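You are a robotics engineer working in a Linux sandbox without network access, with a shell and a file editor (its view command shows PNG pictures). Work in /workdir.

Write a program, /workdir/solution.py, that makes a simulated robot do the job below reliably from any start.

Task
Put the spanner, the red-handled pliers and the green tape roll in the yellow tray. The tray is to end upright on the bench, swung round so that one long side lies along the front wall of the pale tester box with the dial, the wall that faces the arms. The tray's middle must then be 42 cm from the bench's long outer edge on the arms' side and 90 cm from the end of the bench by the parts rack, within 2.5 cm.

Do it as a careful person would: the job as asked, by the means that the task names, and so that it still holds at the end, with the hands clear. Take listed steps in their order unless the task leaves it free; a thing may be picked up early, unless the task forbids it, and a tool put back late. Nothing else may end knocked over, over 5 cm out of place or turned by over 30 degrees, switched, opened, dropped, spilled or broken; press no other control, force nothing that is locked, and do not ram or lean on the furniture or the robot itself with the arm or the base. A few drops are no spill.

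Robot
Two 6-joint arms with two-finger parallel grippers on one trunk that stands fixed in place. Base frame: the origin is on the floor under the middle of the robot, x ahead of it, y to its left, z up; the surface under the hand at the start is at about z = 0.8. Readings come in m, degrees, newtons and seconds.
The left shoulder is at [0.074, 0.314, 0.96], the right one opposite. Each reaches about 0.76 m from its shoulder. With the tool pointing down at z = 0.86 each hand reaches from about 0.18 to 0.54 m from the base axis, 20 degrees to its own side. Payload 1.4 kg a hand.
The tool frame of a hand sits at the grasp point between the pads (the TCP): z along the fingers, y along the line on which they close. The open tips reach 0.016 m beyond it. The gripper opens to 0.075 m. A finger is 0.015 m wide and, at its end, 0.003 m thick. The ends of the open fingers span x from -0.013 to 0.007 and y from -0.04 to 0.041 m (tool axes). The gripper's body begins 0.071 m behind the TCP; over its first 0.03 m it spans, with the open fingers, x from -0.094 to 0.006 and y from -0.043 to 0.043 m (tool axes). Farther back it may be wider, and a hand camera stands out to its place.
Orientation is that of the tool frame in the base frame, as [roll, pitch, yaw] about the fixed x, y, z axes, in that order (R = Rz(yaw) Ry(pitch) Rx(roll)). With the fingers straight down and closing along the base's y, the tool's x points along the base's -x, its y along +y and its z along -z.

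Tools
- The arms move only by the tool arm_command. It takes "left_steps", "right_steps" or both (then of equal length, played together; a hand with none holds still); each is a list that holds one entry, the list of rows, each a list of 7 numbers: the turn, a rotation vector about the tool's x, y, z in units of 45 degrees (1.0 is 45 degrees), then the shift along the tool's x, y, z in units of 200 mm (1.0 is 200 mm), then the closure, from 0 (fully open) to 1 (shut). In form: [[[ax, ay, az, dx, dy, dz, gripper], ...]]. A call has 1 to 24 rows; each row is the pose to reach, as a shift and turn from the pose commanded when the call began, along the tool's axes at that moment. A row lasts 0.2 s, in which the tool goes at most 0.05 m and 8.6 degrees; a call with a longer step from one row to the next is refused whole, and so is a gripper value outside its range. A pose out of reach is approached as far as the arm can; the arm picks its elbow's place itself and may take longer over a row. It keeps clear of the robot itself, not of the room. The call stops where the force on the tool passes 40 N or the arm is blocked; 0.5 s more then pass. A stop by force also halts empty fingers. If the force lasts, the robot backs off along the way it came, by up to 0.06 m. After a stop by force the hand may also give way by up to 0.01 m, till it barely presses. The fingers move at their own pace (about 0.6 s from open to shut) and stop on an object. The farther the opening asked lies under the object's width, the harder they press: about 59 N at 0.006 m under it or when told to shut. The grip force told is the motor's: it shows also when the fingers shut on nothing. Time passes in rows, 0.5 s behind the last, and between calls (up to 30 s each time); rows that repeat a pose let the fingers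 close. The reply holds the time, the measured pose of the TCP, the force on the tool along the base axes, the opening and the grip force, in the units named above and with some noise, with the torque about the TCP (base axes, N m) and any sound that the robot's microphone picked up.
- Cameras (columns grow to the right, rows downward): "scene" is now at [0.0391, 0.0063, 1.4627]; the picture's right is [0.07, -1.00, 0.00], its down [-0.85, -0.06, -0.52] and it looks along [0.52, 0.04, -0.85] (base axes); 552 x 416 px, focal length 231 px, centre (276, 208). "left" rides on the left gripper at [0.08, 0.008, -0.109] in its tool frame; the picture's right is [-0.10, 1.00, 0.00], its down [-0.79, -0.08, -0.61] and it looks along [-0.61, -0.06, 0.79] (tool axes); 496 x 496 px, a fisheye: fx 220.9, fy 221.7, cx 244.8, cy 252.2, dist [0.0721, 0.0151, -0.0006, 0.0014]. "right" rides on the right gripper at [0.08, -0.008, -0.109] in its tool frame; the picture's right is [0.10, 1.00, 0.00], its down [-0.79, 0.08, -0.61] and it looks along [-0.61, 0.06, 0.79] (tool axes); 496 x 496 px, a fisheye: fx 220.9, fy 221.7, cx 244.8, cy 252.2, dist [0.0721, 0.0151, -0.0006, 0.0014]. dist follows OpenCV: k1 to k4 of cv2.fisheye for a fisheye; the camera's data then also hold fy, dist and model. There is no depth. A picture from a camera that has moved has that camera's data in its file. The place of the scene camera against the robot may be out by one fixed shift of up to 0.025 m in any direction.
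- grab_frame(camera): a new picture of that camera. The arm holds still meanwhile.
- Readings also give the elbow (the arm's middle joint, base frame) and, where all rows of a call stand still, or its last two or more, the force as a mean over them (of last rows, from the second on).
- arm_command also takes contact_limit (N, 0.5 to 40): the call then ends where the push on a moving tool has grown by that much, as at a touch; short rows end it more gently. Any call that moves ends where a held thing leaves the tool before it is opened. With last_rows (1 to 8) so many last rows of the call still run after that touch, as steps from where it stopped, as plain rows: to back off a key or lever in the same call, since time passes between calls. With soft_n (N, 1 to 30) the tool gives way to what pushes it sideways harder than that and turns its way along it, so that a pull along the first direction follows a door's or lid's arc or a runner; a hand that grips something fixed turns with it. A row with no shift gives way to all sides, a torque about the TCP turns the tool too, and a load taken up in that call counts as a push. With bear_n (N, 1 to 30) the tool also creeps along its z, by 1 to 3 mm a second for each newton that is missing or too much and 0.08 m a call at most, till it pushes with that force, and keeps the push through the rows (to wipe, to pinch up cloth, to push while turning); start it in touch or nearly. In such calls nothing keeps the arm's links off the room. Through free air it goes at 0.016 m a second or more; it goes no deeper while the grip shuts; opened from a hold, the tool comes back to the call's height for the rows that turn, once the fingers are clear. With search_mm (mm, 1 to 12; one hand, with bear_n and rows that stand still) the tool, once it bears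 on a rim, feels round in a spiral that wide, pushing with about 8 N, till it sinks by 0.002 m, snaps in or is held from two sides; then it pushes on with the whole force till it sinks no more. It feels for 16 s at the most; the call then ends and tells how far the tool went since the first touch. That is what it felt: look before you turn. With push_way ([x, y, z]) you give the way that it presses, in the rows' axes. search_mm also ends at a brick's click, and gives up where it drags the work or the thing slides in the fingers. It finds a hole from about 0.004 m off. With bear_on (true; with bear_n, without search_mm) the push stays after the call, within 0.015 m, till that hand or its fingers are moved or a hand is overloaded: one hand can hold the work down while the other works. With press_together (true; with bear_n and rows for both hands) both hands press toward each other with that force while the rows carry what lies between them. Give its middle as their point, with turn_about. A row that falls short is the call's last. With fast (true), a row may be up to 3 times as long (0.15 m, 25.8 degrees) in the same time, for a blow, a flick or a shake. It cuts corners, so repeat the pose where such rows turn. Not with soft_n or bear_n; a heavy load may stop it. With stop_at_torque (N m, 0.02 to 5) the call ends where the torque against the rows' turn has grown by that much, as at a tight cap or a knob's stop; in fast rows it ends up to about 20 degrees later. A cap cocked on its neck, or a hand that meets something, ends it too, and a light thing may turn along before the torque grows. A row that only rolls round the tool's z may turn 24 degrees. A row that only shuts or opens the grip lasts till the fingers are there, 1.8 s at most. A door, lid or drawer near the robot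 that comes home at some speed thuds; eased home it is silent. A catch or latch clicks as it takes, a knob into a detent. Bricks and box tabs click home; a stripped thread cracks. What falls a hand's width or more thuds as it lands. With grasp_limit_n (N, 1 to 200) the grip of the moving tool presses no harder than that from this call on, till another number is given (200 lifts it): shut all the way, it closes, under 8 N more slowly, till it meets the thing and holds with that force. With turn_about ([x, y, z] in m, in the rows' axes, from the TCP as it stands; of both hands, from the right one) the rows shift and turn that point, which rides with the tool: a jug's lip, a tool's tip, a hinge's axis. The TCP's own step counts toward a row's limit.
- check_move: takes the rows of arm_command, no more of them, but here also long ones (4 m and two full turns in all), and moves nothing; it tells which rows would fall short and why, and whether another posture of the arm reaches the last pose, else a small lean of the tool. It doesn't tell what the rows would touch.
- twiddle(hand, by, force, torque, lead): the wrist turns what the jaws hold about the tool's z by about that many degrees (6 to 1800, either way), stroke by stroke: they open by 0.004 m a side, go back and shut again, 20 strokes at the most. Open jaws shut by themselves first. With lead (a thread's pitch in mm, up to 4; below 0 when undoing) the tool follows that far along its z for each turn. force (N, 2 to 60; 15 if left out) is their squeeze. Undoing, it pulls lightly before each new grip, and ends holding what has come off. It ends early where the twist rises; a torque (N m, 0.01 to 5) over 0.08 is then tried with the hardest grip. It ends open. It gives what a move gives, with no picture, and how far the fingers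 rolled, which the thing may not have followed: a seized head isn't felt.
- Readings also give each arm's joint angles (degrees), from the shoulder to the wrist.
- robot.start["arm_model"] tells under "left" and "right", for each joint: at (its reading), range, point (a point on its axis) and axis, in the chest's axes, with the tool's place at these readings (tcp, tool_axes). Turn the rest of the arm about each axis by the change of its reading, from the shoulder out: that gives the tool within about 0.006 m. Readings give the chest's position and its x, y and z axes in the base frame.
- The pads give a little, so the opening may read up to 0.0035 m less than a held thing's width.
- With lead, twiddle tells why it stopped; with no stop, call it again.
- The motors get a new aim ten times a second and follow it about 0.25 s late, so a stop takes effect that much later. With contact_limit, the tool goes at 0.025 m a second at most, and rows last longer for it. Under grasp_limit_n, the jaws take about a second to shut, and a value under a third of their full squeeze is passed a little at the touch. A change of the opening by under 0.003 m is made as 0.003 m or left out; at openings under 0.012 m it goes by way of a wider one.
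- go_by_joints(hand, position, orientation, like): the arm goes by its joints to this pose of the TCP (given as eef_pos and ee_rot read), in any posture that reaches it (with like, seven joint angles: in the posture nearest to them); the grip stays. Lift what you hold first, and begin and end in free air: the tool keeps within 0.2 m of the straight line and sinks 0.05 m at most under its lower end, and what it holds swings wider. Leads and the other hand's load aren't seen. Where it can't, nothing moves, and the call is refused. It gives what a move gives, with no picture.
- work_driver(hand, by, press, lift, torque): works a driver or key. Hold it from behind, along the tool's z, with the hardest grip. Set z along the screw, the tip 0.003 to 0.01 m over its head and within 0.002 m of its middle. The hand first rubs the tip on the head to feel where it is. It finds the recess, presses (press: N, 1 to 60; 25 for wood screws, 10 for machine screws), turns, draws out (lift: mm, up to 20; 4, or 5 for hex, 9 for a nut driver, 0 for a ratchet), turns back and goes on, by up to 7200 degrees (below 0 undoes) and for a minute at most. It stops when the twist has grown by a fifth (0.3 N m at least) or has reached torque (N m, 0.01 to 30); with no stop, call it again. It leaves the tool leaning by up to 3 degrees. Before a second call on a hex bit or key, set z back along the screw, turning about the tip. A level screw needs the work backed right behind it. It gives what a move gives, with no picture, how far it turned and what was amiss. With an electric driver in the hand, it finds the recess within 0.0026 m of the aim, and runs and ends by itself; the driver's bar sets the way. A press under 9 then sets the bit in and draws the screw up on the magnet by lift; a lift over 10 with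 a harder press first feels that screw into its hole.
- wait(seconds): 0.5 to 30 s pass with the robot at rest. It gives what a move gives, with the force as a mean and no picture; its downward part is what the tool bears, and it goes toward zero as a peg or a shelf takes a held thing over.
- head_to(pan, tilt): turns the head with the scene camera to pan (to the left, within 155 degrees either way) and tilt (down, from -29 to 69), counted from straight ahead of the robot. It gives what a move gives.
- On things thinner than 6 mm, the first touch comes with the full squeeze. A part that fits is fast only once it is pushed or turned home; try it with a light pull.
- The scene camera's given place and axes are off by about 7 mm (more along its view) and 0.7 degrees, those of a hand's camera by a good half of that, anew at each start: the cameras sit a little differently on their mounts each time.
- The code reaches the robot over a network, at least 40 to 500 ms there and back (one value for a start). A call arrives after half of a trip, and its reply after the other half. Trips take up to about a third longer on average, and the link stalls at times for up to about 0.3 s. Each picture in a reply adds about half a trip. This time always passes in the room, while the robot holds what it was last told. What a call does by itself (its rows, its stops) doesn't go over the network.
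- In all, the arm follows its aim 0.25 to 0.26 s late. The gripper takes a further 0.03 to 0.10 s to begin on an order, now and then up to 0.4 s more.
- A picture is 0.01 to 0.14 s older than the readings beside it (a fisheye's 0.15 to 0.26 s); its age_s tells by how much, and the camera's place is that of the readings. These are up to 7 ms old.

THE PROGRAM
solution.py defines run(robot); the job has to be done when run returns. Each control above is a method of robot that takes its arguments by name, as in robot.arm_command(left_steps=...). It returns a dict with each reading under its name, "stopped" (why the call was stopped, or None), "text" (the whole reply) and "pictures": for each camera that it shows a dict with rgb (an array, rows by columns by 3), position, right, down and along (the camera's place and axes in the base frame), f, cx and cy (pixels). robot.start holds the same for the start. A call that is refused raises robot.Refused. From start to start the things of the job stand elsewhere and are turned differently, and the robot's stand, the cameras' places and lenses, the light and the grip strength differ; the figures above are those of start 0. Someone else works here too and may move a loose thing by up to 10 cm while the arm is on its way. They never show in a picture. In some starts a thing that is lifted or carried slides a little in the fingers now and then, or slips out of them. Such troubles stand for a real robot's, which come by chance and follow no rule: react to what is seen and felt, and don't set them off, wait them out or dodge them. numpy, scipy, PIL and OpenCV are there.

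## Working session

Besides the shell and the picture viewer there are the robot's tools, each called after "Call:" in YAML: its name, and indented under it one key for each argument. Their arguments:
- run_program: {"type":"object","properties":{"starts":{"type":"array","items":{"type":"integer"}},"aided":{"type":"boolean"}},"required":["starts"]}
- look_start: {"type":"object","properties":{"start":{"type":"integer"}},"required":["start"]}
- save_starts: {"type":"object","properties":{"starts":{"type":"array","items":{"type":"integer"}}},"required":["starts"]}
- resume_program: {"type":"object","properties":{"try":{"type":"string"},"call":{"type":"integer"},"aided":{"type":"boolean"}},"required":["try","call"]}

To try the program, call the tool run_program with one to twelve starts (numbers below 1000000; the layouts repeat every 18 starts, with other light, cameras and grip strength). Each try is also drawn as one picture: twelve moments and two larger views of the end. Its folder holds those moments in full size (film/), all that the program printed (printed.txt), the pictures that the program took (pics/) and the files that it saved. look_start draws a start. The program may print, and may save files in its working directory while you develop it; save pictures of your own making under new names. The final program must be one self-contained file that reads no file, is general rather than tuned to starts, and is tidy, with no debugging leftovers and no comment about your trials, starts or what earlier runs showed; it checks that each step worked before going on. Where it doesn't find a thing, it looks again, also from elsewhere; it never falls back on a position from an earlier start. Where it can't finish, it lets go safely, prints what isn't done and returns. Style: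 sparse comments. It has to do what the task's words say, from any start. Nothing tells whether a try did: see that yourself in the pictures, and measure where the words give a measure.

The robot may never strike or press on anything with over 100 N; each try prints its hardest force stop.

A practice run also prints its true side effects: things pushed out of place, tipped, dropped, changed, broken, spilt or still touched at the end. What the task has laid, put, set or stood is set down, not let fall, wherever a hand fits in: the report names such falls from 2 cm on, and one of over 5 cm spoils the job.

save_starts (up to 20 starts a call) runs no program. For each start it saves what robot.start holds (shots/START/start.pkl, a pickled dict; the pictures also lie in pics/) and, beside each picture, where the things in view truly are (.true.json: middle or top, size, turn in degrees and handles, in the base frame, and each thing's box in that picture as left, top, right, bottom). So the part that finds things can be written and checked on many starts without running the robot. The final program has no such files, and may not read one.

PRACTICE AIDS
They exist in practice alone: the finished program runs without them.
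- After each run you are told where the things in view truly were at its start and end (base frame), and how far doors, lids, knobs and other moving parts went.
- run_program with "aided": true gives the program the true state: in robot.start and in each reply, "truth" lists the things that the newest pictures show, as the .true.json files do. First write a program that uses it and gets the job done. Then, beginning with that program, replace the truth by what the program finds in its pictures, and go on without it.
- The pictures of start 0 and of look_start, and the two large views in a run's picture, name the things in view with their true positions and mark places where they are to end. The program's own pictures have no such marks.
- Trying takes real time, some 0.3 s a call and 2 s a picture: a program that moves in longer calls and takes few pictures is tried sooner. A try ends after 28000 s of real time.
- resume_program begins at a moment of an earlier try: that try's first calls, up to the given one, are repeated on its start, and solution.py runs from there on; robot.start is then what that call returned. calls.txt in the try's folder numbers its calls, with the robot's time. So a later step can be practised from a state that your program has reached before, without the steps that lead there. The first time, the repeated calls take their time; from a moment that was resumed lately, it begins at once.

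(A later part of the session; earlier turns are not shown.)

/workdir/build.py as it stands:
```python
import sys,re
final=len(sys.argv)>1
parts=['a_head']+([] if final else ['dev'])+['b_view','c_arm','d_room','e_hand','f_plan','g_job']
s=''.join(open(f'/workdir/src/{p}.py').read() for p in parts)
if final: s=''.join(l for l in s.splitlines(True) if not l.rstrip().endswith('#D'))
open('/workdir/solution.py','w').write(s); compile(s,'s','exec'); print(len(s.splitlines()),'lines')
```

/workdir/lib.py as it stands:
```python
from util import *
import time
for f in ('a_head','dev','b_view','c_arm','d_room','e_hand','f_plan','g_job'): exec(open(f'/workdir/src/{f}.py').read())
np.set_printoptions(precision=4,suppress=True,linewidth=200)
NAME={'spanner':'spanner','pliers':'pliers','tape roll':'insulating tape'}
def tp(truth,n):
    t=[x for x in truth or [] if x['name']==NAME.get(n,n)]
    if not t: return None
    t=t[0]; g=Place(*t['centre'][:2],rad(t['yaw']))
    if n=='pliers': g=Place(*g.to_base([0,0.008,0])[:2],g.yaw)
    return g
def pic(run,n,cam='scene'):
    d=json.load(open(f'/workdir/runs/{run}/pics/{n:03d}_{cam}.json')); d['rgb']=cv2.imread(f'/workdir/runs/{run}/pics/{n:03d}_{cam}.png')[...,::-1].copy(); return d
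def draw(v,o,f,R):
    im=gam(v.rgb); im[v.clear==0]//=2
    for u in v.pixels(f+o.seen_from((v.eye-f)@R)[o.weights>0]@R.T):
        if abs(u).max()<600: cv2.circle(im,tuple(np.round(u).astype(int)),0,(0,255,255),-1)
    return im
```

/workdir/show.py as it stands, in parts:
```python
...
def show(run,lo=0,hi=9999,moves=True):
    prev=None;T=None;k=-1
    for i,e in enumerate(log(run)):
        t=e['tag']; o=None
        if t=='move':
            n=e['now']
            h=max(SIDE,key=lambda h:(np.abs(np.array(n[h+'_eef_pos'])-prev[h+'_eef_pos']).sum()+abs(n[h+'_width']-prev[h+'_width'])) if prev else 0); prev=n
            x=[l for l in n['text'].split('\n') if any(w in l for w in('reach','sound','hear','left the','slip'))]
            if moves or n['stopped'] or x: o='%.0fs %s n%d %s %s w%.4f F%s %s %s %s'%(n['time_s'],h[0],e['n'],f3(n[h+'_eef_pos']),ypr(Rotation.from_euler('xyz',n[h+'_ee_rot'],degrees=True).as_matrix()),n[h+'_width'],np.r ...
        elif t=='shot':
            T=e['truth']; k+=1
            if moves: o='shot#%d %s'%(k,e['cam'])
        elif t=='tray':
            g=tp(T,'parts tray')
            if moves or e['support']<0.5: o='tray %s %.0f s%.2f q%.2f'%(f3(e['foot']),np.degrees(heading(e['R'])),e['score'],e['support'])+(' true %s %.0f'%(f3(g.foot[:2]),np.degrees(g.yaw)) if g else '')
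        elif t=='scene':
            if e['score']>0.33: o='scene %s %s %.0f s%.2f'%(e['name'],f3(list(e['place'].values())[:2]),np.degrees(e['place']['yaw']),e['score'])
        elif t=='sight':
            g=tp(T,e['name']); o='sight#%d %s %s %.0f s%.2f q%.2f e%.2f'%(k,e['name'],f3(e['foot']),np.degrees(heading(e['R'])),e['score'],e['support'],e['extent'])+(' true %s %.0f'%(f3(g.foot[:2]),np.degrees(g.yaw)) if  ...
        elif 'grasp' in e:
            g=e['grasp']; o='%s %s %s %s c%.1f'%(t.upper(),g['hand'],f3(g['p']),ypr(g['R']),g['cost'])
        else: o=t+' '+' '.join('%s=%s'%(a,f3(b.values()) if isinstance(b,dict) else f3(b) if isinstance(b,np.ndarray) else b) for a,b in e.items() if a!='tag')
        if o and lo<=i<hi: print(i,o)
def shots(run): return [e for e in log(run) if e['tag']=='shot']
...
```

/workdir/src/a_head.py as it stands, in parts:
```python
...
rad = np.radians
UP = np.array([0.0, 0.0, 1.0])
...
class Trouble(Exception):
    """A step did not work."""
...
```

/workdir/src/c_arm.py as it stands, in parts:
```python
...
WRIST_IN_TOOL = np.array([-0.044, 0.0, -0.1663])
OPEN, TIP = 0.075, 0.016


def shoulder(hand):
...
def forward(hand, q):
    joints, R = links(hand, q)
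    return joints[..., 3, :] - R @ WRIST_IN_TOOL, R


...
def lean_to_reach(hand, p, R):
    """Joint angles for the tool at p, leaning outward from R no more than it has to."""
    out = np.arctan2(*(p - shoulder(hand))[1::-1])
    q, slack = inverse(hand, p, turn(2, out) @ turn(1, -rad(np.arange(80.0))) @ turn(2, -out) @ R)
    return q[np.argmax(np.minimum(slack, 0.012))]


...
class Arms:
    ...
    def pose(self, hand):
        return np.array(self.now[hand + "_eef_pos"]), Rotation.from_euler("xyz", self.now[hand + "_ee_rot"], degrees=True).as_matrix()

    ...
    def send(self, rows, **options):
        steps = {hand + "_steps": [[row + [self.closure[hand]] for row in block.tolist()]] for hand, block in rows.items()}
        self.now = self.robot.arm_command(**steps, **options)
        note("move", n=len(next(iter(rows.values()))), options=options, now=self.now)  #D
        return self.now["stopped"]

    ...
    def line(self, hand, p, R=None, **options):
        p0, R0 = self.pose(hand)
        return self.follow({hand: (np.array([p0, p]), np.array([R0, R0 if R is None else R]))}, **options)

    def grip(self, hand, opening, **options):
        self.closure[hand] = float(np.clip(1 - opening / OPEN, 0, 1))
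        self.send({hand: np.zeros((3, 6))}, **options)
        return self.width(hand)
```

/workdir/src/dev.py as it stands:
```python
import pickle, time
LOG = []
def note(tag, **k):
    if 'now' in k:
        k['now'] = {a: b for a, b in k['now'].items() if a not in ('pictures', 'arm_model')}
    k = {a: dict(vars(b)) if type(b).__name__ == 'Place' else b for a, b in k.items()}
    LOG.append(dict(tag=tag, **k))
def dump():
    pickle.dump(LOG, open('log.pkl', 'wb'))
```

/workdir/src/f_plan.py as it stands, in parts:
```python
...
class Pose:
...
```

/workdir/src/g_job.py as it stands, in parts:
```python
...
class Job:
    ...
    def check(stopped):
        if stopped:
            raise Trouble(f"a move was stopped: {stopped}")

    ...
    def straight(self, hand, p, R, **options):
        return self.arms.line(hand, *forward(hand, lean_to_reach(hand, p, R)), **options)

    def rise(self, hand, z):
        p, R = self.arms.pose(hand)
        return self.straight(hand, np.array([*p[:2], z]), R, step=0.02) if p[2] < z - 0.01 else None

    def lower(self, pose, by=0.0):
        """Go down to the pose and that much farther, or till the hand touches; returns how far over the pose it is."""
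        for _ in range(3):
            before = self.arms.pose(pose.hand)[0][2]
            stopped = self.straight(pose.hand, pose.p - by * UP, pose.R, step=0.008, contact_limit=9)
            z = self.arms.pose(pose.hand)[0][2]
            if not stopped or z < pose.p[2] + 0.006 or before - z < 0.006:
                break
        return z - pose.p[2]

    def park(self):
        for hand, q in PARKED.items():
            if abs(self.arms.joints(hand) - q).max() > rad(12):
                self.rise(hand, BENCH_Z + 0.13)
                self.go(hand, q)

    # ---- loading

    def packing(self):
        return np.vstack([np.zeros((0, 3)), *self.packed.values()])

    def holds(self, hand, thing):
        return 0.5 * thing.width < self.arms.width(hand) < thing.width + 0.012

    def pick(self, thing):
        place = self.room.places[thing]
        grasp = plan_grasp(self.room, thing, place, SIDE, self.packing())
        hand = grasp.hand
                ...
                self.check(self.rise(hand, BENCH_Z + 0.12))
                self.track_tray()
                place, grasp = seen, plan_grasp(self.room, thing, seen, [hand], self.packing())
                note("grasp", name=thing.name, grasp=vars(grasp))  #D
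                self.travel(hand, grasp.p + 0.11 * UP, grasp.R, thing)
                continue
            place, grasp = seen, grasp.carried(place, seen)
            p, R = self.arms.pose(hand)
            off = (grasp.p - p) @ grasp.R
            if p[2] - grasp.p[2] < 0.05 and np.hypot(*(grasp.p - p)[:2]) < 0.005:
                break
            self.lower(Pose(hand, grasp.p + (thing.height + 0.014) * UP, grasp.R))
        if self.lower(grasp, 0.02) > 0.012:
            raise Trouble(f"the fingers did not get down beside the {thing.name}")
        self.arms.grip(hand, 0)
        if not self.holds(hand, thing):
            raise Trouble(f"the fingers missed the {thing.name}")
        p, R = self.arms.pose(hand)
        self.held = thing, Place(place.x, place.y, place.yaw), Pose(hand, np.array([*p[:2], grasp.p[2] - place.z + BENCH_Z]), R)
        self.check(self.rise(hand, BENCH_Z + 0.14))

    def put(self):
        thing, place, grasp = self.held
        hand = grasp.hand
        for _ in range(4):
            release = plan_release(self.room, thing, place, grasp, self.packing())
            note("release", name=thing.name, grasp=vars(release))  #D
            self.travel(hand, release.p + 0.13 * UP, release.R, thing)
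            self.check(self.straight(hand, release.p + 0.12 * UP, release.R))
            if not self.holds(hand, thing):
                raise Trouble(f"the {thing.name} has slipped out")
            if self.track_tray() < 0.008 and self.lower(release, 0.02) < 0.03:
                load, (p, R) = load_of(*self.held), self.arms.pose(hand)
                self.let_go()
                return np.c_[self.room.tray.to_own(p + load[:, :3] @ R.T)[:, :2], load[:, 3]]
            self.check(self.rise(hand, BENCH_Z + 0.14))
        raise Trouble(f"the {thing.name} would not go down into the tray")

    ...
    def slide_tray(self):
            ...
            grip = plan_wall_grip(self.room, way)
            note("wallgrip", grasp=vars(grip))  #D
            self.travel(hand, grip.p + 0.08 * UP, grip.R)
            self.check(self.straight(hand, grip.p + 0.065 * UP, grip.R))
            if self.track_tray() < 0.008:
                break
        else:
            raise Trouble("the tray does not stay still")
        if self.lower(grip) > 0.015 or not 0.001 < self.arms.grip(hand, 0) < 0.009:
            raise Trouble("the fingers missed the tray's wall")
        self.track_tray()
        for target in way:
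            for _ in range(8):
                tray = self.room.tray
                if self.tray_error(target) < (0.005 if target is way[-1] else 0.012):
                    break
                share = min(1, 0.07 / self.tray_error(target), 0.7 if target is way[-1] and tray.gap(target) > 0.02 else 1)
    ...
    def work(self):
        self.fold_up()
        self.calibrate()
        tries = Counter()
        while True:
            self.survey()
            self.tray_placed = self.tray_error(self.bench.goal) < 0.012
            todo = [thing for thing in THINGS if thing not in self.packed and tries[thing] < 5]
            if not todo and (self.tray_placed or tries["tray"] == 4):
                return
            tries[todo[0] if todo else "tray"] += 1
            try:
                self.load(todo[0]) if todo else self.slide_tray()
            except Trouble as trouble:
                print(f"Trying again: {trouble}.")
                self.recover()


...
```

```bash
cd /workdir; cat > src/x2.py <<'E'
def run(robot):
    a=Arms(robot); a.now=robot.wait(seconds=0.5); a.closure['left']=1.0; h='left'
    def rep(t): print(t,np.round(a.pose(h)[0],4),a.now['left_force'],a.now['stopped'])
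    rep('start'); z0=a.pose(h)[0][2]
    def to(z,**k):
        p,R=a.pose(h); a.line(h,np.array([p[0],p[1],z]),step=0.008,**k); rep('to %.3f %s'%(z,k))
    to(z0-0.03,contact_limit=9); print(a.now['text'][:300])
    to(z0-0.03,contact_limit=9)
    to(z0-0.03,contact_limit=9)
    to(z0); to(z0-0.03,contact_limit=14)
    to(z0); to(z0-0.03,contact_limit=20)
    to(z0); to(z0-0.008); to(z0-0.016); to(z0-0.04,contact_limit=6); to(z0-0.08,contact_limit=6); to(0.79,contact_limit=8); to(0.79,contact_limit=8)
    a.now=robot.wait(seconds=0.5); rep('wait')
E
cat src/a_head.py src/dev.py src/c_arm.py src/x2.py > solution.py
```

```text
(no output)
```

Call:
resume_program:
  try: "008_start2"
  call: 27
  aided: true

```text
start 2: the program ran to its end; ended at 117 s after 16 calls; force stops 0; side effects: spanner is still touched; picture: runs/009_start2/film.png
truly, at the start (base frame, m): spanner middle [0.43, 0.353, 0.804], turned 143.0 degrees; parts tray middle [0.47, -0.03, 0.845], turned -65.0 degrees; pliers middle [0.38, 0.201, 0.808], turned -2.0 degrees; insulating tape middle [0.407, -0.27, 0.809], turned 43.0 degrees; long bolt middle [0.368, -0.397, 0.893], turned -86.0 degrees; long bolt middle [0.275, -0.404, 0.893], turned -86.0 degrees; finished motor middle [0.325, -0.447, 0.875], turned -86.0 degrees; tub at the bench end middle [0.54, -0.27, 0.821], turned -90.0 degrees; motor cover middle [0.325, -0.447, 0.996], turned -86.0 degrees; long bolt middle [0.573, 0.247, 0.898], turned -90.0 degrees; pump cord middle [0.475, -0.452, 1.021]; long bolt middle [0.573, 0.153, 0.898], turned -90.0 degrees; open motor middle [0.62, 0.38, 0.875], turned -90.0 degrees; waiting motor middle [0.62, 0.2, 0.875], turned -90.0 degrees; motor cover middle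 [0.62, 0.2, 0.996], turned -90.0 degrees; long bolt middle [0.667, 0.153, 0.898], turned -90.0 degrees
truly, at the end (base frame, m): spanner middle [0.455, 0.001, 0.896], turned 76.0 degrees; parts tray middle [0.47, -0.03, 0.845], turned -65.0 degrees; pliers middle [0.38, 0.201, 0.808], turned -2.0 degrees; insulating tape middle [0.407, -0.27, 0.809], turned 43.0 degrees; long bolt middle [0.573, 0.153, 0.898], turned -90.0 degrees; motor cover middle [0.325, -0.447, 0.996], turned -86.0 degrees; long bolt middle [0.275, -0.404, 0.893], turned -86.0 degrees; long bolt middle [0.282, -0.497, 0.893], turned -86.0 degrees; long bolt middle [0.27, -0.538, 0.893], turned -82.0 degrees; motor cover middle [0.323, -0.578, 0.996], turned -82.0 degrees; waiting motor middle [0.62, 0.2, 0.875], turned -90.0 degrees; motor cover middle [0.62, 0.2, 0.996], turned -90.0 degrees; long bolt middle [0.573, 0.247, 0.898], turned -90.0 degrees; finished motor middle [0.325, -0.447, 0.875], turned -86.0 degrees; long bolt middle [0.368, -0.397, 0.893], turned -86.0 degrees; long bolt middle [0.283, -0.631, 0.893], turned -82.0 degrees
truly, parts that move: tester switch turns from 0 (shut) to 44 (open) degrees: -0 at the start, -0 to -0 on the way, -0 at the end
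start [0.4598 0.0101 0.9365] [-4.3, 2.8, -1.6] None
to 0.906 {'contact_limit': 9} [0.4591 0.0104 0.9339] [-6.7, 4.4, -3.8] stopped in row 2 (left hand): the force on the tool changed by as much as was asked; the commanded pose now lies on the row's line, as far along as the tool got
time_s: 93.8
left_eef_pos: [0.4591, 0.0104, 0.9339]
left_ee_rot: [174.4, 9.8, 74.0]
left_force: [-6.7, 4.4, -3.8]
left_torque: [-0.02, -0.02, 0.03]
left_width: 0.0124
left_grip_force: 51.8
left_joint angles: [38.3, 50.9, 0.0, 41.1, 79.0, 83.1, -66.7]
left_elbow: [0.2368, 0.1609, 1.1259]
right_eef_po
to 0.906 {'contact_limit': 9} [0.459  0.0105 0.9311] [-7.0, 4.8, -4.7] stopped in row 3 (left hand): the force on the tool changed by as much as was asked; the commanded pose now lies on the row's line, as far along as the tool got
to 0.906 {'contact_limit': 9} [0.4596 0.0103 0.9286] [-1.8, 0.4, -1.2] stopped in row 3 (left hand): the force on the tool changed by as much as was asked; the commanded pose now lies on the row's line, as far along as the tool got
to 0.936 {} [0.4598 0.0096 0.9382] [-11.1, 8.3, -5.1] None
to 0.906 {'contact_limit': 14} [0.46   0.0096 0.9015] [9.2, -6.4, 1.5] None
to 0.936 {} [0.4605 0.0107 0.9414] [-2.2, 1.9, -2.2] None
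to 0.906 {'contact_limit': 20} [0.4607 0.0111 0.9008] [-0.8, 0.9, -2.4] None
to 0.936 {} [0.46   0.0116 0.9402] [-3.1, 2.1, -2.5] None
to 0.928 {} [0.4598 0.0106 0.9276] [9.1, -6.6, 3.4] None
to 0.920 {} [0.4597 0.0118 0.918 ] [5.3, -4.5, 0.9] None
to 0.896 {'contact_limit': 6} [0.4591 0.0119 0.9126] [-1.4, 1.2, -1.9] stopped in row 2 (left hand): the force on the tool changed by as much as was asked; the commanded pose now lies on the row's line, as far along as the tool got
to 0.857 {'contact_limit': 6} [0.4596 0.0104 0.9144] [5.6, -5.1, 2.6] stopped in row 2 (left hand): the force on the tool changed by as much as was asked; the commanded pose now lies on the row's line, as far along as the tool got
to 0.790 {'contact_limit': 8} [0.4601 0.0113 0.9116] [0.0, -0.5, 0.2] stopped in row 1 (left hand): the force on the tool changed by as much as was asked; the commanded pose now lies on the row's line, as far along as the tool got
to 0.790 {'contact_limit': 8} [0.4595 0.0108 0.9071] [-3.3, 1.9, -2.4] stopped in row 2 (left hand): the force on the tool changed by as much as was asked; the commanded pose now lies on the row's line, as far along as the tool got
wait [0.46   0.0107 0.9076] [-2.9, 2.8, -1.7] None
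```

```bash
cd /workdir; cat > src/x2.py <<'E'
def run(robot):
    a=Arms(robot); a.now=robot.wait(seconds=0.5); a.closure['left']=1.0; h='left'
    def rep(t): print(t,a.now['time_s'],np.round(a.pose(h)[0],4),a.now['left_ee_rot'],a.now['left_force'],a.now['stopped'])
    rep('start'); z0=a.pose(h)[0][2]
    def to(z,**k):
        p,R=a.pose(h); a.line(h,np.array([p[0],p[1],z]),step=0.008,**k); rep('to %.3f %s'%(z,k))
    def bear(n,f):
        a.send({h:np.zeros((n,6))},bear_n=f,push_way=(-a.pose(h)[1][2]).tolist()); rep('bear %d %d'%(n,f))
    bear(5,3); print([l for l in a.now['text'].split('\n') if not l.startswith(('left_','right_','chest','head','time'))])
    bear(10,3); bear(10,3); bear(10,3); bear(10,3); bear(10,3)
    print([l for l in a.now['text'].split('\n') if not l.startswith(('left_','right_','chest','head','time'))])
    bear(10,6); a.now=robot.wait(seconds=0.5); rep('wait')
    z=a.pose(h)[0][2]; to(z-0.005); to(z-0.005);to(z-0.005); to(z+0.04); to(z+0.015,contact_limit=25); bear(10,2); bear(10,2)
    a.grip(h,0.03); rep('open'); to(0.94)
E
cat src/a_head.py src/dev.py src/c_arm.py src/x2.py > solution.py
```

```text
(no output)
```

Call:
resume_program:
  try: "008_start2"
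  call: 27
  aided: true

```text
start 2: the program ran to its end; ended at 134 s after 18 calls; force stops 0; side effects: none; picture: runs/010_start2/film.png
truly, at the start (base frame, m): spanner middle [0.43, 0.353, 0.804], turned 143.0 degrees; parts tray middle [0.47, -0.03, 0.845], turned -65.0 degrees; pliers middle [0.38, 0.201, 0.808], turned -2.0 degrees; insulating tape middle [0.407, -0.27, 0.809], turned 43.0 degrees; long bolt middle [0.368, -0.397, 0.893], turned -86.0 degrees; long bolt middle [0.275, -0.404, 0.893], turned -86.0 degrees; finished motor middle [0.325, -0.447, 0.875], turned -86.0 degrees; tub at the bench end middle [0.54, -0.27, 0.821], turned -90.0 degrees; motor cover middle [0.325, -0.447, 0.996], turned -86.0 degrees; long bolt middle [0.573, 0.247, 0.898], turned -90.0 degrees; pump cord middle [0.475, -0.452, 1.021]; long bolt middle [0.573, 0.153, 0.898], turned -90.0 degrees; open motor middle [0.62, 0.38, 0.875], turned -90.0 degrees; waiting motor middle [0.62, 0.2, 0.875], turned -90.0 degrees; motor cover middle [0.62, 0.2, 0.996], turned -90.0 degrees; long bolt middle [0.667, 0.153, 0.898], turned -90.0 degrees
truly, at the end (base frame, m): spanner middle [0.459, -0.002, 0.808], turned 77.0 degrees; parts tray middle [0.47, -0.03, 0.845], turned -65.0 degrees; pliers middle [0.38, 0.201, 0.808], turned -2.0 degrees; insulating tape middle [0.407, -0.27, 0.809], turned 43.0 degrees; motor cover middle [0.325, -0.447, 0.996], turned -86.0 degrees; long bolt middle [0.275, -0.404, 0.893], turned -86.0 degrees; long bolt middle [0.282, -0.497, 0.893], turned -86.0 degrees; long bolt middle [0.27, -0.538, 0.893], turned -82.0 degrees; motor cover middle [0.323, -0.578, 0.996], turned -82.0 degrees; motor cover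 middle [0.62, 0.2, 0.996], turned -90.0 degrees; finished motor middle [0.325, -0.447, 0.875], turned -86.0 degrees; long bolt middle [0.368, -0.397, 0.893], turned -86.0 degrees; long bolt middle [0.283, -0.631, 0.893], turned -82.0 degrees; tub at the bench end middle [0.54, -0.27, 0.821], turned -90.0 degrees; finished motor middle [0.323, -0.578, 0.875], turned -82.0 degrees; long bolt middle [0.271, -0.654, 0.893], turned -93.0 degrees
start 92.5 [0.4598 0.0101 0.9365] [174.2, 10.0, 74.0] [-4.3, 2.8, -1.6] None
bear 5 3 94.3 [0.4602 0.0094 0.9216] [174.3, 9.9, 74.0] [1.0, -1.0, 0.4] None
["left joints allow a turn about the tool's z of: [50.0, -40.0]"]
bear 10 3 97.3 [0.4603 0.0097 0.8889] [174.5, 9.9, 74.1] [2.9, -2.5, 0.7] None
bear 10 3 100.3 [0.4609 0.009  0.8645] [173.9, 10.1, 74.0] [0.8, -0.8, 0.3] None
bear 10 3 103.1 [0.4606 0.0091 0.8355] [173.8, 10.1, 74.0] [0.2, 0.0, 0.9] None
bear 10 3 106.0 [0.4615 0.0084 0.8198] [173.7, 10.2, 74.0] [1.2, -1.8, 4.2] None
bear 10 3 108.8 [0.4616 0.0084 0.8197] [173.7, 10.2, 74.0] [1.9, -2.8, 5.5] None
["left joints allow a turn about the tool's z of: [50.0, -190.0]"]
bear 10 6 111.7 [0.4616 0.0084 0.8196] [173.7, 10.2, 74.0] [3.3, -2.3, 7.2] None
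wait 113.1 [0.4616 0.0084 0.8196] [173.6, 10.2, 74.0] [2.0, -2.7, 7.2] None
to 0.815 {} 114.3 [0.4618 0.0084 0.8193] [173.6, 10.2, 74.0] [1.6, -1.7, 9.3] None
to 0.815 {} 115.6 [0.4618 0.0082 0.8184] [173.4, 10.2, 73.9] [-1.4, 1.3, 9.6] None
to 0.815 {} 117.0 [0.462  0.0082 0.8182] [173.3, 10.3, 73.9] [-0.9, 1.6, 9.1] None
to 0.860 {} 119.5 [0.4591 0.0105 0.8249] [174.5, 9.7, 74.2] [-3.6, 2.3, -1.5] None
to 0.835 {'contact_limit': 25} 121.0 [0.4587 0.0112 0.8306] [175.0, 9.6, 74.2] [-2.6, 1.4, -2.2] None
bear 10 2 123.8 [0.4627 0.008  0.8188] [173.7, 10.1, 74.0] [2.7, -1.8, 3.0] None
bear 10 2 126.7 [0.4626 0.0078 0.8188] [173.7, 10.1, 74.0] [1.7, -2.4, 4.0] None
open 128.4 [0.4655 0.0069 0.8193] [173.1, 10.3, 73.9] [1.4, -1.9, 3.6] None
to 0.940 {} 133.4 [0.4649 0.0084 0.9272] [174.1, 9.9, 74.0] [-1.4, 1.3, -1.2] None
```

```bash
cd /workdir; python3 - <<'E'
s=open('src/g_job.py').read()
a=s.index('    def rise(self'); b=s.index('    def park(self')
s=s[:a]+'''    def rise(self, hand, z):
        x, y, _ = self.arms.pose(hand)[0]
        for _ in range(3):
            p, R = self.arms.pose(hand)
            if p[2] > z - 0.012:
                break
            if self.straight(hand, np.array([x, y, z]), R, step=0.02):
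                return self.arms.now["stopped"]
        return None

    def lower(self, pose, touch):
        """Creep down to the pose, or with touch till the hand bears on something; returns how far over the pose it is."""
        hand = pose.hand
        for _ in range(12):
            p, R = self.arms.pose(hand)
            over = p[2] - pose.p[2]
            if over < (-0.03 if touch else 0.02):
                break
            count = int(np.clip((over - (0 if touch else 0.008)) / CREEP, 4, 14))
            if over > 0.012:
                aim, axes = forward(hand, lean_to_reach(hand, pose.p + max(over - count * CREEP, 0) * UP, pose.R))
                stopped = self.arms.creep(hand, count, (aim - p) * [1, 1, 0], axes)
            else:
                stopped = self.arms.creep(hand, count, np.zeros(3), R)
            if stopped or p[2] - self.arms.pose(hand)[0][2] < 0.003:
                return self.arms.pose(hand)[0][2] - pose.p[2]
        if not touch:
            self.check(self.straight(hand, pose.p, pose.R, step=0.008))
        return self.arms.pose(hand)[0][2] - pose.p[2]

'''+s[b:]
s=s.replace('''            self.lower(Pose(hand, grasp.p + (thing.height + 0.014) * UP, grasp.R))
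        if self.lower(grasp, 0.02) > 0.012:''','''            if self.lower(Pose(hand, grasp.p + (thing.height + 0.014) * UP, grasp.R), touch=False) > 0.02:
                raise Trouble(f"something is in the way of the {thing.name}")
        if self.lower(grasp, touch=True) > 0.012:''')
s=s.replace("self.lower(release, 0.02) < 0.03","self.lower(release, touch=True) < 0.03")
s=s.replace("self.lower(grasp, 0.02)","self.lower(grasp, touch=True)")
s=s.replace("self.lower(grip) > 0.015","self.lower(grip, touch=False) > 0.015")
s=s.replace("            off = (grasp.p - p) @ grasp.R\n","")
s=s.replace("tries[thing] < 5","tries[thing] < 2").replace('tries["tray"] == 4','tries["tray"] == 2')
open('src/g_job.py','w').write(s)
c=open('src/c_arm.py').read()
c=c.replace("OPEN, TIP = 0.075, 0.016\n","OPEN, TIP = 0.075, 0.016\nCREEP = 0.003  # m a row, while the tool seeks a light push\n")
c=c.replace('''    def grip(self''','''    def creep(self, hand, count, shift, axes):
        """Sink for so many rows with a push of a few newtons at most, while shifting sideways and turning to axes."""
        R = self.pose(hand)[1]
        last = np.r_[Rotation.from_matrix(R.T @ axes).as_rotvec() / rad(45), shift @ R / 0.2]
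        last /= max(1, np.linalg.norm(last[:3]) / (0.1 * count), np.linalg.norm(last[3:]) / (0.05 * count))
        return self.send({hand: np.outer(np.arange(1, count + 1) / count, last)}, bear_n=3, push_way=(-R[2]).tolist())

    def grip(self''')
open('src/c_arm.py','w').write(c)
E
sed -i "s/'CL' if 'contact_limit' in e\['options'\] else ''/'B' if 'bear_n' in e['options'] else ''/" show.py
python3 build.py
```

```text
1066 lines
```

Call:
run_program:
  starts: [2]
  aided: true

```text
start 2: the program ran to its end; ended at 391 s after 156 calls; force stops 0; side effects: none; picture: runs/011_start2/film.png
truly, at the start (base frame, m): spanner middle [0.43, 0.353, 0.804], turned 143.0 degrees; parts tray middle [0.47, -0.03, 0.845], turned -65.0 degrees; pliers middle [0.38, 0.201, 0.808], turned -2.0 degrees; insulating tape middle [0.407, -0.27, 0.809], turned 43.0 degrees; long bolt middle [0.368, -0.397, 0.893], turned -86.0 degrees; long bolt middle [0.275, -0.404, 0.893], turned -86.0 degrees; finished motor middle [0.325, -0.447, 0.875], turned -86.0 degrees; tub at the bench end middle [0.54, -0.27, 0.821], turned -90.0 degrees; motor cover middle [0.325, -0.447, 0.996], turned -86.0 degrees; long bolt middle [0.573, 0.247, 0.898], turned -90.0 degrees; pump cord middle [0.475, -0.452, 1.021]; long bolt middle [0.573, 0.153, 0.898], turned -90.0 degrees; open motor middle [0.62, 0.38, 0.875], turned -90.0 degrees; waiting motor middle [0.62, 0.2, 0.875], turned -90.0 degrees; motor cover middle [0.62, 0.2, 0.996], turned -90.0 degrees; long bolt middle [0.667, 0.153, 0.898], turned -90.0 degrees
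truly, at the end (base frame, m): spanner middle [0.635, -0.017, 0.808], turned 132.0 degrees; parts tray middle [0.645, -0.043, 0.845], turned -90.0 degrees; pliers middle [0.624, -0.055, 0.813], turned -67.0 degrees; insulating tape middle [0.678, 0.051, 0.813], turned 89.0 degrees; motor cover middle [0.325, -0.447, 0.996], turned -86.0 degrees; long bolt middle [0.275, -0.404, 0.893], turned -86.0 degrees; long bolt middle [0.282, -0.497, 0.893], turned -86.0 degrees; long bolt middle [0.27, -0.538, 0.893], turned -82.0 degrees; motor cover middle [0.323, -0.578, 0.996], turned -82.0 degrees; finished motor middle [0.325, -0.447, 0.875], turned -86.0 degrees; long bolt middle [0.368, -0.397, 0.893], turned -86.0 degrees; long bolt middle [0.283, -0.631, 0.893], turned -82.0 degrees; long bolt middle [0.271, -0.654, 0.893], turned -93.0 degrees; finished motor middle [0.323, -0.578, 0.875], turned -82.0 degrees; pump cord middle [0.475, -0.452, 1.021]; motor cover middle [0.315, -0.703, 0.996], turned -93.0 degrees
truly, parts that move: test button slides from 0 (shut) to 4 (open) mm: -0 at the start, -0 to -0 on the way, -0 at the end
```

```bash
cd /workdir; python3 show.py 011_start2 | cut -c1-110; python3 - <<'E'
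from show import *
S=shots('011_start2'); print([(i,e['cam']) for i,e in enumerate(S)])
E
```

```text
0 6s l n24 [0.190 0.390 1.077] (35 23 0) w0.0751 F[1, -2, 1]   
1 8s r n9 [0.162 -0.422 1.075] (-50 23 0) w0.0751 F[1, 2, -2]   
2 shot#0 scene
3 tray [0.490 -0.018 0.804] 115 s0.96 q1.00 true [0.470 -0.030] -65
4 tray [0.485 -0.017 0.804] 115 s0.97 q1.00 true [0.470 -0.030] -65
5 shot#1 scene
6 tray [0.485 -0.017 0.800] 115 s0.96 q1.00 true [0.470 -0.030] -65
7 scene tape roll [0.424 -0.256] 0 s0.94
8 scene pliers [0.390 0.222] 0 s0.89
9 scene spanner [0.444 0.364] 144 s0.75
10 31s l n24 [0.281 0.136 1.094] (-37 23 1) w0.0751 F[-3, 1, -4]   
11 34s l n10 [0.450 0.012 1.000] (-37 23 1) w0.0751 F[-8, 6, -6]   
12 shot#2 left
13 42s l n24 [0.209 0.364 1.072] (25 23 0) w0.0751 F[0, 1, 1]   
14 44s l n10 [0.121 0.447 1.071] (70 22 0) w0.0751 F[2, -2, -2]   
15 shot#3 scene
16 tray [0.485 -0.017 0.800] -65 s0.97 q1.00 true [0.470 -0.030] -65
17 tray [0.463 -0.019 0.796] -66 s0.76 q0.87 true [0.470 -0.030] -65
18 align shift=[-0.011 -0.004 -0.003] raw=[-0.023 -0.002 -0.004]
19 shot#4 scene
20 tray [0.475 -0.021 0.800] 115 s0.95 q1.00 true [0.470 -0.030] -65
21 scene tape roll [0.414 -0.260] 0 s0.93
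22 scene pliers [0.380 0.216] 0 s0.90
23 scene spanner [0.434 0.360] 144 s0.75
24 GRASP left [0.430 0.363 0.817] (-36 8 0) c0.7
25 57s l n3 [0.120 0.447 1.071] (70 22 0) w0.0451 F[1, 0, -1]   
26 62s l n21 [0.428 0.367 0.929] (-36 8 0) w0.0451 F[-7, -1, -2]   
27 shot#5 left
28 sight#5 spanner [0.427 0.345 0.799] 142 s0.81 q0.89 e0.03 true [0.430 0.353] 143
29 68s l n14 [0.427 0.349 0.889] (-38 9 1) w0.0451 F[4, 0, 2] B  
30 72s l n14 [0.422 0.348 0.847] (-38 8 0) w0.0451 F[-1, 0, 2] B  
31 74s l n3 [0.423 0.348 0.837] (-38 8 0) w0.0451 F[2, 1, 2]   
32 shot#6 left
33 sight#6 spanner [0.430 0.348 0.799] 142 s0.78 q0.81 e0.03 true [0.430 0.353] 143
34 78s l n7 [0.425 0.349 0.815] (-38 8 -1) w0.0451 F[0, -1, 1] B  
35 80s l n4 [0.425 0.349 0.815] (-38 8 0) w0.0451 F[1, -1, 5] B  
36 82s l n3 [0.419 0.342 0.815] (-38 8 -3) w0.0124 F[0, -1, 4]   
37 84s l n9 [0.419 0.344 0.924] (-38 7 -2) w0.0124 F[-1, 0, -5]   
38 86s l n2 [0.420 0.343 0.939] (-38 7 -2) w0.0124 F[0, 1, -3]   
39 RELEASE left [0.452 -0.002 0.821] (-25 8 -3) c0.7
40 92s l n24 [0.459 -0.005 1.044] (-26 31 -6) w0.0124 F[-4, 2, -2]   
41 94s l n4 [0.456 -0.002 0.959] (-25 18 -4) w0.0124 F[4, -4, 3]   
42 95s l n2 [0.450 -0.001 0.935] (-25 15 -4) w0.0124 F[-12, 6, -4]   
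43 shot#7 scene
44 tray [0.475 -0.021 0.800] -65 s0.84 q0.87 true [0.470 -0.030] -65
45 99s l n14 [0.451 -0.003 0.894] (-25 11 -4) w0.0124 F[1, 0, 1] B  
46 103s l n14 [0.451 -0.003 0.852] (-25 8 -3) w0.0124 F[1, -1, 1] B  
47 106s l n10 [0.452 -0.003 0.824] (-25 8 -3) w0.0124 F[0, 0, 1] B  
48 108s l n4 [0.453 -0.003 0.822] (-25 8 -3) w0.0124 F[0, 0, 2] B  
49 109s l n3 [0.453 -0.004 0.821] (-25 8 -3) w0.0286 F[-2, 1, 1]   
50 112s l n9 [0.452 -0.002 0.923] (-25 14 -4) w0.0286 F[7, -6, 1]   
51 113s l n3 [0.456 -0.004 0.947] (-25 16 -5) w0.0286 F[-3, 1, -1]   
52 shot#8 left
53 117s l n4 [0.444 0.003 0.992] (-37 21 -1) w0.0286 F[-4, 4, -5]   
54 shot#9 left
55 125s l n24 [0.205 0.368 1.079] (24 24 0) w0.0286 F[1, -2, 0]   
56 128s l n10 [0.115 0.452 1.076] (70 23 -1) w0.0286 F[-1, -1, -4]   
57 shot#10 scene
58 tray [0.475 -0.021 0.800] 115 s0.95 q1.00 true [0.470 -0.030] -65
59 scene tape roll [0.414 -0.260] 0 s0.93
60 scene pliers [0.380 0.216] 0 s0.90
61 scene spanner [0.254 -0.168] 92 s0.39
62 GRASP left [0.375 0.216 0.817] (0 16 0) c0.7
63 142s l n3 [0.115 0.453 1.077] (70 23 -1) w0.0751 F[2, 0, 0]   
64 146s l n17 [0.378 0.219 0.932] (0 17 0) w0.0751 F[0, 0, 2]   
65 shot#11 left
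66 sight#11 pliers [0.375 0.211 0.796] -3 s0.95 q0.99 e0.03 true [0.380 0.209] -2
67 152s l n14 [0.372 0.212 0.890] (-3 16 0) w0.0751 F[1, 0, 1] B  
68 156s l n13 [0.370 0.211 0.850] (-3 16 0) w0.0751 F[2, 0, 2] B  
69 157s l n3 [0.370 0.211 0.842] (-3 16 0) w0.0751 F[0, 0, 2]   
70 shot#12 left
71 sight#12 pliers [0.380 0.211 0.800] -3 s0.95 q0.92 e0.03 true [0.380 0.209] -2
72 162s l n8 [0.375 0.209 0.818] (-4 16 0) w0.0751 F[0, 0, 2] B  
73 164s l n4 [0.375 0.209 0.812] (-4 16 0) w0.0748 F[1, 0, 7] B  
74 165s l n4 [0.375 0.209 0.812] (-4 16 0) w0.0748 F[1, 0, 6] B  
75 167s l n3 [0.375 0.209 0.812] (-4 16 0) w0.0486 F[-2, -1, 7]   
76 170s l n9 [0.370 0.211 0.920] (-4 14 0) w0.0486 F[0, -2, -4]   
77 171s l n3 [0.376 0.209 0.944] (-4 14 0) w0.0486 F[-2, 0, -4]   
78 RELEASE left [0.463 -0.034 0.821] (-45 16 0) c1.1
79 176s l n17 [0.463 -0.030 0.959] (-45 24 1) w0.0486 F[5, -4, 2]   
80 177s l n2 [0.466 -0.034 0.941] (-45 22 0) w0.0486 F[3, -2, 1]   
81 shot#13 scene
82 tray [0.475 -0.021 0.800] -65 s0.78 q0.80 true [0.470 -0.030] -65
83 182s l n14 [0.464 -0.034 0.897] (-45 19 0) w0.0486 F[7, -5, 1] B  
84 186s l n14 [0.463 -0.035 0.857] (-46 17 0) w0.0486 F[2, -1, -1] B  
85 189s l n11 [0.463 -0.034 0.824] (-46 16 0) w0.0486 F[2, -2, 0] B  
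86 190s l n4 [0.463 -0.034 0.824] (-46 16 0) w0.0486 F[4, -4, 3] B  
87 192s l n3 [0.466 -0.037 0.824] (-46 17 0) w0.0645 F[2, -2, 2]   
88 195s l n9 [0.466 -0.037 0.927] (-45 22 0) w0.0645 F[10, -8, 2]   
89 196s l n2 [0.466 -0.037 0.941] (-45 24 0) w0.0645 F[5, -4, 1]   
90 shot#14 left
91 200s l n4 [0.442 0.001 0.999] (-38 22 0) w0.0645 F[4, -4, 1]   
92 shot#15 left
93 208s l n24 [0.203 0.366 1.079] (25 24 0) w0.0645 F[0, -3, -1]   
94 211s l n10 [0.108 0.447 1.077] (70 23 -1) w0.0645 F[-2, 0, -2]   
95 shot#16 scene
96 tray [0.475 -0.021 0.800] 115 s0.95 q1.00 true [0.470 -0.030] -65
97 scene tape roll [0.414 -0.260] 0 s0.93
99 scene spanner [0.254 -0.168] 92 s0.40
100 GRASP right [0.413 -0.258 0.816] (-75 0 0) c0.7
101 223s l n3 [0.108 0.448 1.077] (71 23 -1) w0.0645 F[0, 0, -1]   
102 229s r n23 [0.414 -0.258 0.929] (-75 0 1) w0.0751 F[0, 0, 2]   
103 shot#17 right
104 sight#17 tape roll [0.403 -0.268 0.804] -0 s0.98 q1.00 e0.03 true [0.407 -0.270] 43
105 235s r n14 [0.402 -0.263 0.887] (-75 0 0) w0.0751 F[1, 0, 1] B  
106 237s r n8 [0.402 -0.266 0.862] (-75 0 0) w0.0751 F[0, 1, 0] B  
107 239s r n3 [0.402 -0.267 0.852] (-75 0 0) w0.0751 F[1, 0, 2]   
108 shot#18 right
109 sight#18 tape roll [0.384 -0.260 0.801] -8 s0.10 q0.00 e0.03 true [0.379 -0.209] 40
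110 sight#18 tape roll [0.381 -0.208 0.805] -1 s0.94 q1.00 e0.14 true [0.379 -0.209] 40
111 243s r n6 [0.399 -0.266 0.910] (-75 0 -1) w0.0751 F[0, 0, -2]   
112 shot#19 scene
113 tray [0.475 -0.021 0.800] -65 s0.97 q1.00 true [0.470 -0.030] -65
114 GRASP right [0.374 -0.210 0.820] (15 40 0) c1.4
115 250s r n21 [0.377 -0.212 0.941] (15 41 0) w0.0751 F[1, 0, 3]   
116 shot#20 right
117 sight#20 tape roll [0.374 -0.205 0.794] 10 s0.91 q1.00 e0.03 true [0.379 -0.209] 40
118 256s r n14 [0.366 -0.208 0.898] (16 40 0) w0.0751 F[-1, -1, 2] B  
119 260s r n14 [0.366 -0.206 0.854] (15 40 0) w0.0751 F[0, 0, 2] B  
120 261s r n3 [0.367 -0.206 0.843] (15 40 0) w0.0751 F[0, -1, 2]   
121 shot#21 right
122 sight#21 tape roll [0.379 -0.208 0.793] 6 s0.89 q0.63 e0.03 true [0.379 -0.209] 40
123 sight#21 tape roll [0.379 -0.208 0.793] -1 s0.89 q0.63 e0.14 true [0.379 -0.209] 40
124 265s r n2 [0.368 -0.209 0.839] (15 40 0) w0.0751 F[-4, 0, 2]   
125 shot#22 right
126 sight#22 tape roll [0.380 -0.208 0.793] 2 s0.88 q0.63 e0.03 true [0.379 -0.209] 40
127 sight#22 tape roll [0.379 -0.208 0.793] -0 s0.88 q0.63 e0.14 true [0.379 -0.209] 40
128 270s r n10 [0.375 -0.210 0.811] (15 40 0) w0.0751 F[-1, 1, 3] B  
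129 272s r n4 [0.375 -0.210 0.809] (15 41 0) w0.0748 F[-3, -1, 8] B  
130 274s r n3 [0.377 -0.208 0.808] (15 42 0) w0.0608 F[-2, 0, 3]   
131 277s r n10 [0.372 -0.209 0.925] (15 39 0) w0.0608 F[0, -1, -2]   
132 278s r n2 [0.377 -0.209 0.941] (15 39 0) w0.0608 F[-1, 0, -2]   
133 RELEASE right [0.466 0.049 0.819] (90 46 -5) c1.0
134 282s r n16 [0.468 0.045 0.957] (89 46 -6) w0.0608 F[-7, -4, -2]   
135 284s r n2 [0.469 0.051 0.944] (90 46 -6) w0.0608 F[-9, -6, -2]   
136 shot#23 scene
137 tray [0.475 -0.021 0.800] -65 s0.80 q0.83 true [0.470 -0.030] -65
138 288s r n14 [0.465 0.051 0.901] (91 46 -5) w0.0608 F[2, 1, 0] B  
139 292s r n14 [0.465 0.050 0.859] (90 46 -5) w0.0608 F[1, 0, 2] B  
140 295s r n13 [0.467 0.051 0.821] (90 46 -5) w0.0608 F[1, 1, 2] B  
141 297s r n4 [0.468 0.053 0.821] (90 47 -6) w0.0608 F[-1, -1, 3] B  
142 298s r n3 [0.470 0.054 0.822] (90 48 -6) w0.0748 F[-2, 0, 3]   
143 301s r n9 [0.465 0.052 0.915] (91 46 -4) w0.0748 F[0, 0, -2]   
144 303s r n3 [0.470 0.056 0.946] (91 46 -4) w0.0748 F[-4, -3, -3]   
145 shot#24 right
146 309s r n14 [0.442 -0.042 1.002] (34 17 0) w0.0748 F[3, 0, 0]   
147 shot#25 right
148 316s r n24 [0.200 -0.376 1.079] (-30 23 0) w0.0748 F[1, 2, -2]   
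149 318s r n5 [0.161 -0.421 1.078] (-50 23 -1) w0.0748 F[1, 2, -3]   
150 shot#26 scene
151 tray [0.474 -0.021 0.800] 115 s0.95 q1.00 true [0.470 -0.030] -65
154 scene spanner [0.254 -0.168] 92 s0.39
155 331s r n3 [0.161 -0.421 1.078] (-50 23 0) w0.0597 F[1, 2, -2]   
156 WALLGRIP right [0.514 -0.151 0.866] (25 35 9) c0.0
157 337s r n24 [0.479 -0.162 0.976] (23 33 8) w0.0597 F[-6, -1, -2]   
158 338s r n2 [0.508 -0.151 0.950] (25 35 9) w0.0597 F[-9, -2, -2]   
159 340s r n2 [0.520 -0.149 0.939] (26 36 9) w0.0597 F[0, 1, 2]   
160 shot#27 scene
161 tray [0.474 -0.021 0.800] -64 s0.95 q0.98 true [0.470 -0.030] -65
162 344s r n14 [0.514 -0.151 0.894] (26 35 10) w0.0597 F[4, 1, 2] B  
163 346s r n6 [0.514 -0.151 0.876] (26 35 10) w0.0597 F[2, 0, 2] B  
164 348s r n3 [0.514 -0.152 0.867] (25 35 9) w0.0597 F[1, 0, 2]   
165 350s r n3 [0.514 -0.153 0.865] (24 35 10) w0.0027 F[1, -1, 2]   
166 shot#28 scene
167 tray [0.470 -0.015 0.800] -65 s0.94 q0.97 true [0.466 -0.024] -65
168 352s r n5 [0.517 -0.165 0.865] (25 35 10) w0.0027 F[1, 3, 2]   
169 shot#29 scene
170 tray [0.470 -0.025 0.800] -64 s0.94 q0.96 true [0.466 -0.034] -64
171 slide step=[0.473 -0.035 -1.127 0.800] tray=[0.470 -0.025 -1.113 0.800]
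172 354s r n3 [0.518 -0.174 0.865] (25 35 10) w0.0027 F[3, 3, 0]   
173 shot#30 scene
174 tray [0.471 -0.034 0.800] -63 s0.94 q0.96 true [0.467 -0.044] -64
175 slide step=[0.473 -0.035 -1.127 0.800] tray=[0.471 -0.034 -1.104 0.800]
176 360s r n23 [0.459 -0.189 0.863] (0 36 9) w0.0027 F[-1, -2, 0]   
177 shot#31 scene
178 tray [0.470 -0.045 0.800] -88 s0.95 q0.94 true [0.464 -0.053] -88
179 slide step=[0.473 -0.035 -1.555 0.800] tray=[0.470 -0.045 -1.538 0.800]
180 363s r n3 [0.456 -0.184 0.863] (-2 36 8) w0.0027 F[3, -2, 0]   
181 shot#32 scene
182 tray [0.474 -0.040 0.800] -91 s0.93 q0.92 true [0.468 -0.048] -91
183 slide step=[0.473 -0.035 -1.565 0.800] tray=[0.474 -0.040 -1.582 0.800]
184 367s r n12 [0.522 -0.176 0.863] (-1 36 9) w0.0027 F[-10, -2, 0]   
185 shot#33 scene
186 tray [0.536 -0.029 0.800] -89 s0.89 q0.92 true [0.530 -0.037] -90
187 slide step=[0.543 -0.037 -1.576 0.800] tray=[0.536 -0.029 -1.562 0.800]
188 371s r n12 [0.592 -0.179 0.864] (-1 36 9) w0.0027 F[-7, 0, 0]   
189 shot#34 scene
190 tray [0.606 -0.031 0.800] -90 s0.93 q0.92 true [0.600 -0.040] -90
191 slide step=[0.606 -0.032 -1.564 0.800] tray=[0.606 -0.031 -1.564 0.800]
192 374s r n7 [0.623 -0.182 0.864] (-1 36 9) w0.0027 F[-13, -2, 0]   
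193 shot#35 scene
194 tray [0.637 -0.033 0.800] -89 s0.94 q0.92 true [0.631 -0.042] -89
195 slide step=[0.639 -0.033 -1.565 0.800] tray=[0.637 -0.033 -1.554 0.800]
196 376s r n4 [0.638 -0.182 0.864] (-2 36 9) w0.0027 F[-9, 0, 0]   
197 shot#36 scene
198 tray [0.651 -0.033 0.800] -89 s0.93 q0.92 true [0.645 -0.043] -90
199 slide step=[0.653 -0.034 -1.565 0.800] tray=[0.651 -0.033 -1.557 0.800]
200 379s r n3 [0.638 -0.183 0.863] (-2 36 9) w0.0327 F[-8, -1, 1]   
201 381s r n6 [0.640 -0.186 0.928] (-3 35 9) w0.0327 F[-4, 0, -3]   
202 382s r n2 [0.637 -0.185 0.934] (-3 34 9) w0.0327 F[-1, 0, -3]   
203 388s r n24 [0.201 -0.366 1.077] (-25 25 1) w0.0327 F[1, 3, 1]   
204 390s r n6 [0.158 -0.420 1.075] (-50 24 1) w0.0327 F[3, 2, 0]   
205 shot#37 scene
206 tray [0.651 -0.034 0.800] 91 s0.94 q1.00 true [0.645 -0.043] -90
209 scene spanner [0.284 0.094] -96 s0.37
[(0, 'scene'), (1, 'scene'), (2, 'left'), (3, 'scene'), (4, 'scene'), (5, 'left'), (6, 'left'), (7, 'scene'), (8, 'left'), (9, 'left'), (10, 'scene'), (11, 'left'), (12, 'left'), (13, 'scene'), (14, 'left'), (15, 'left'), (16, 'scene'), (17, 'right'), (18, 'right'), (19, 'scene'), (20, 'right'), (21, 'right'), (22, 'right'), (23, 'scene'), (24, 'right'), (25, 'right'), (26, 'scene'), (27, 'scene'), (28, 'scene'), (29, 'scene'), (30, 'scene'), (31, 'scene'), (32, 'scene'), (33, 'scene'), (34, 'scene'), (35, 'scene'), (36, 'scene'), (37, 'scene')]
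```

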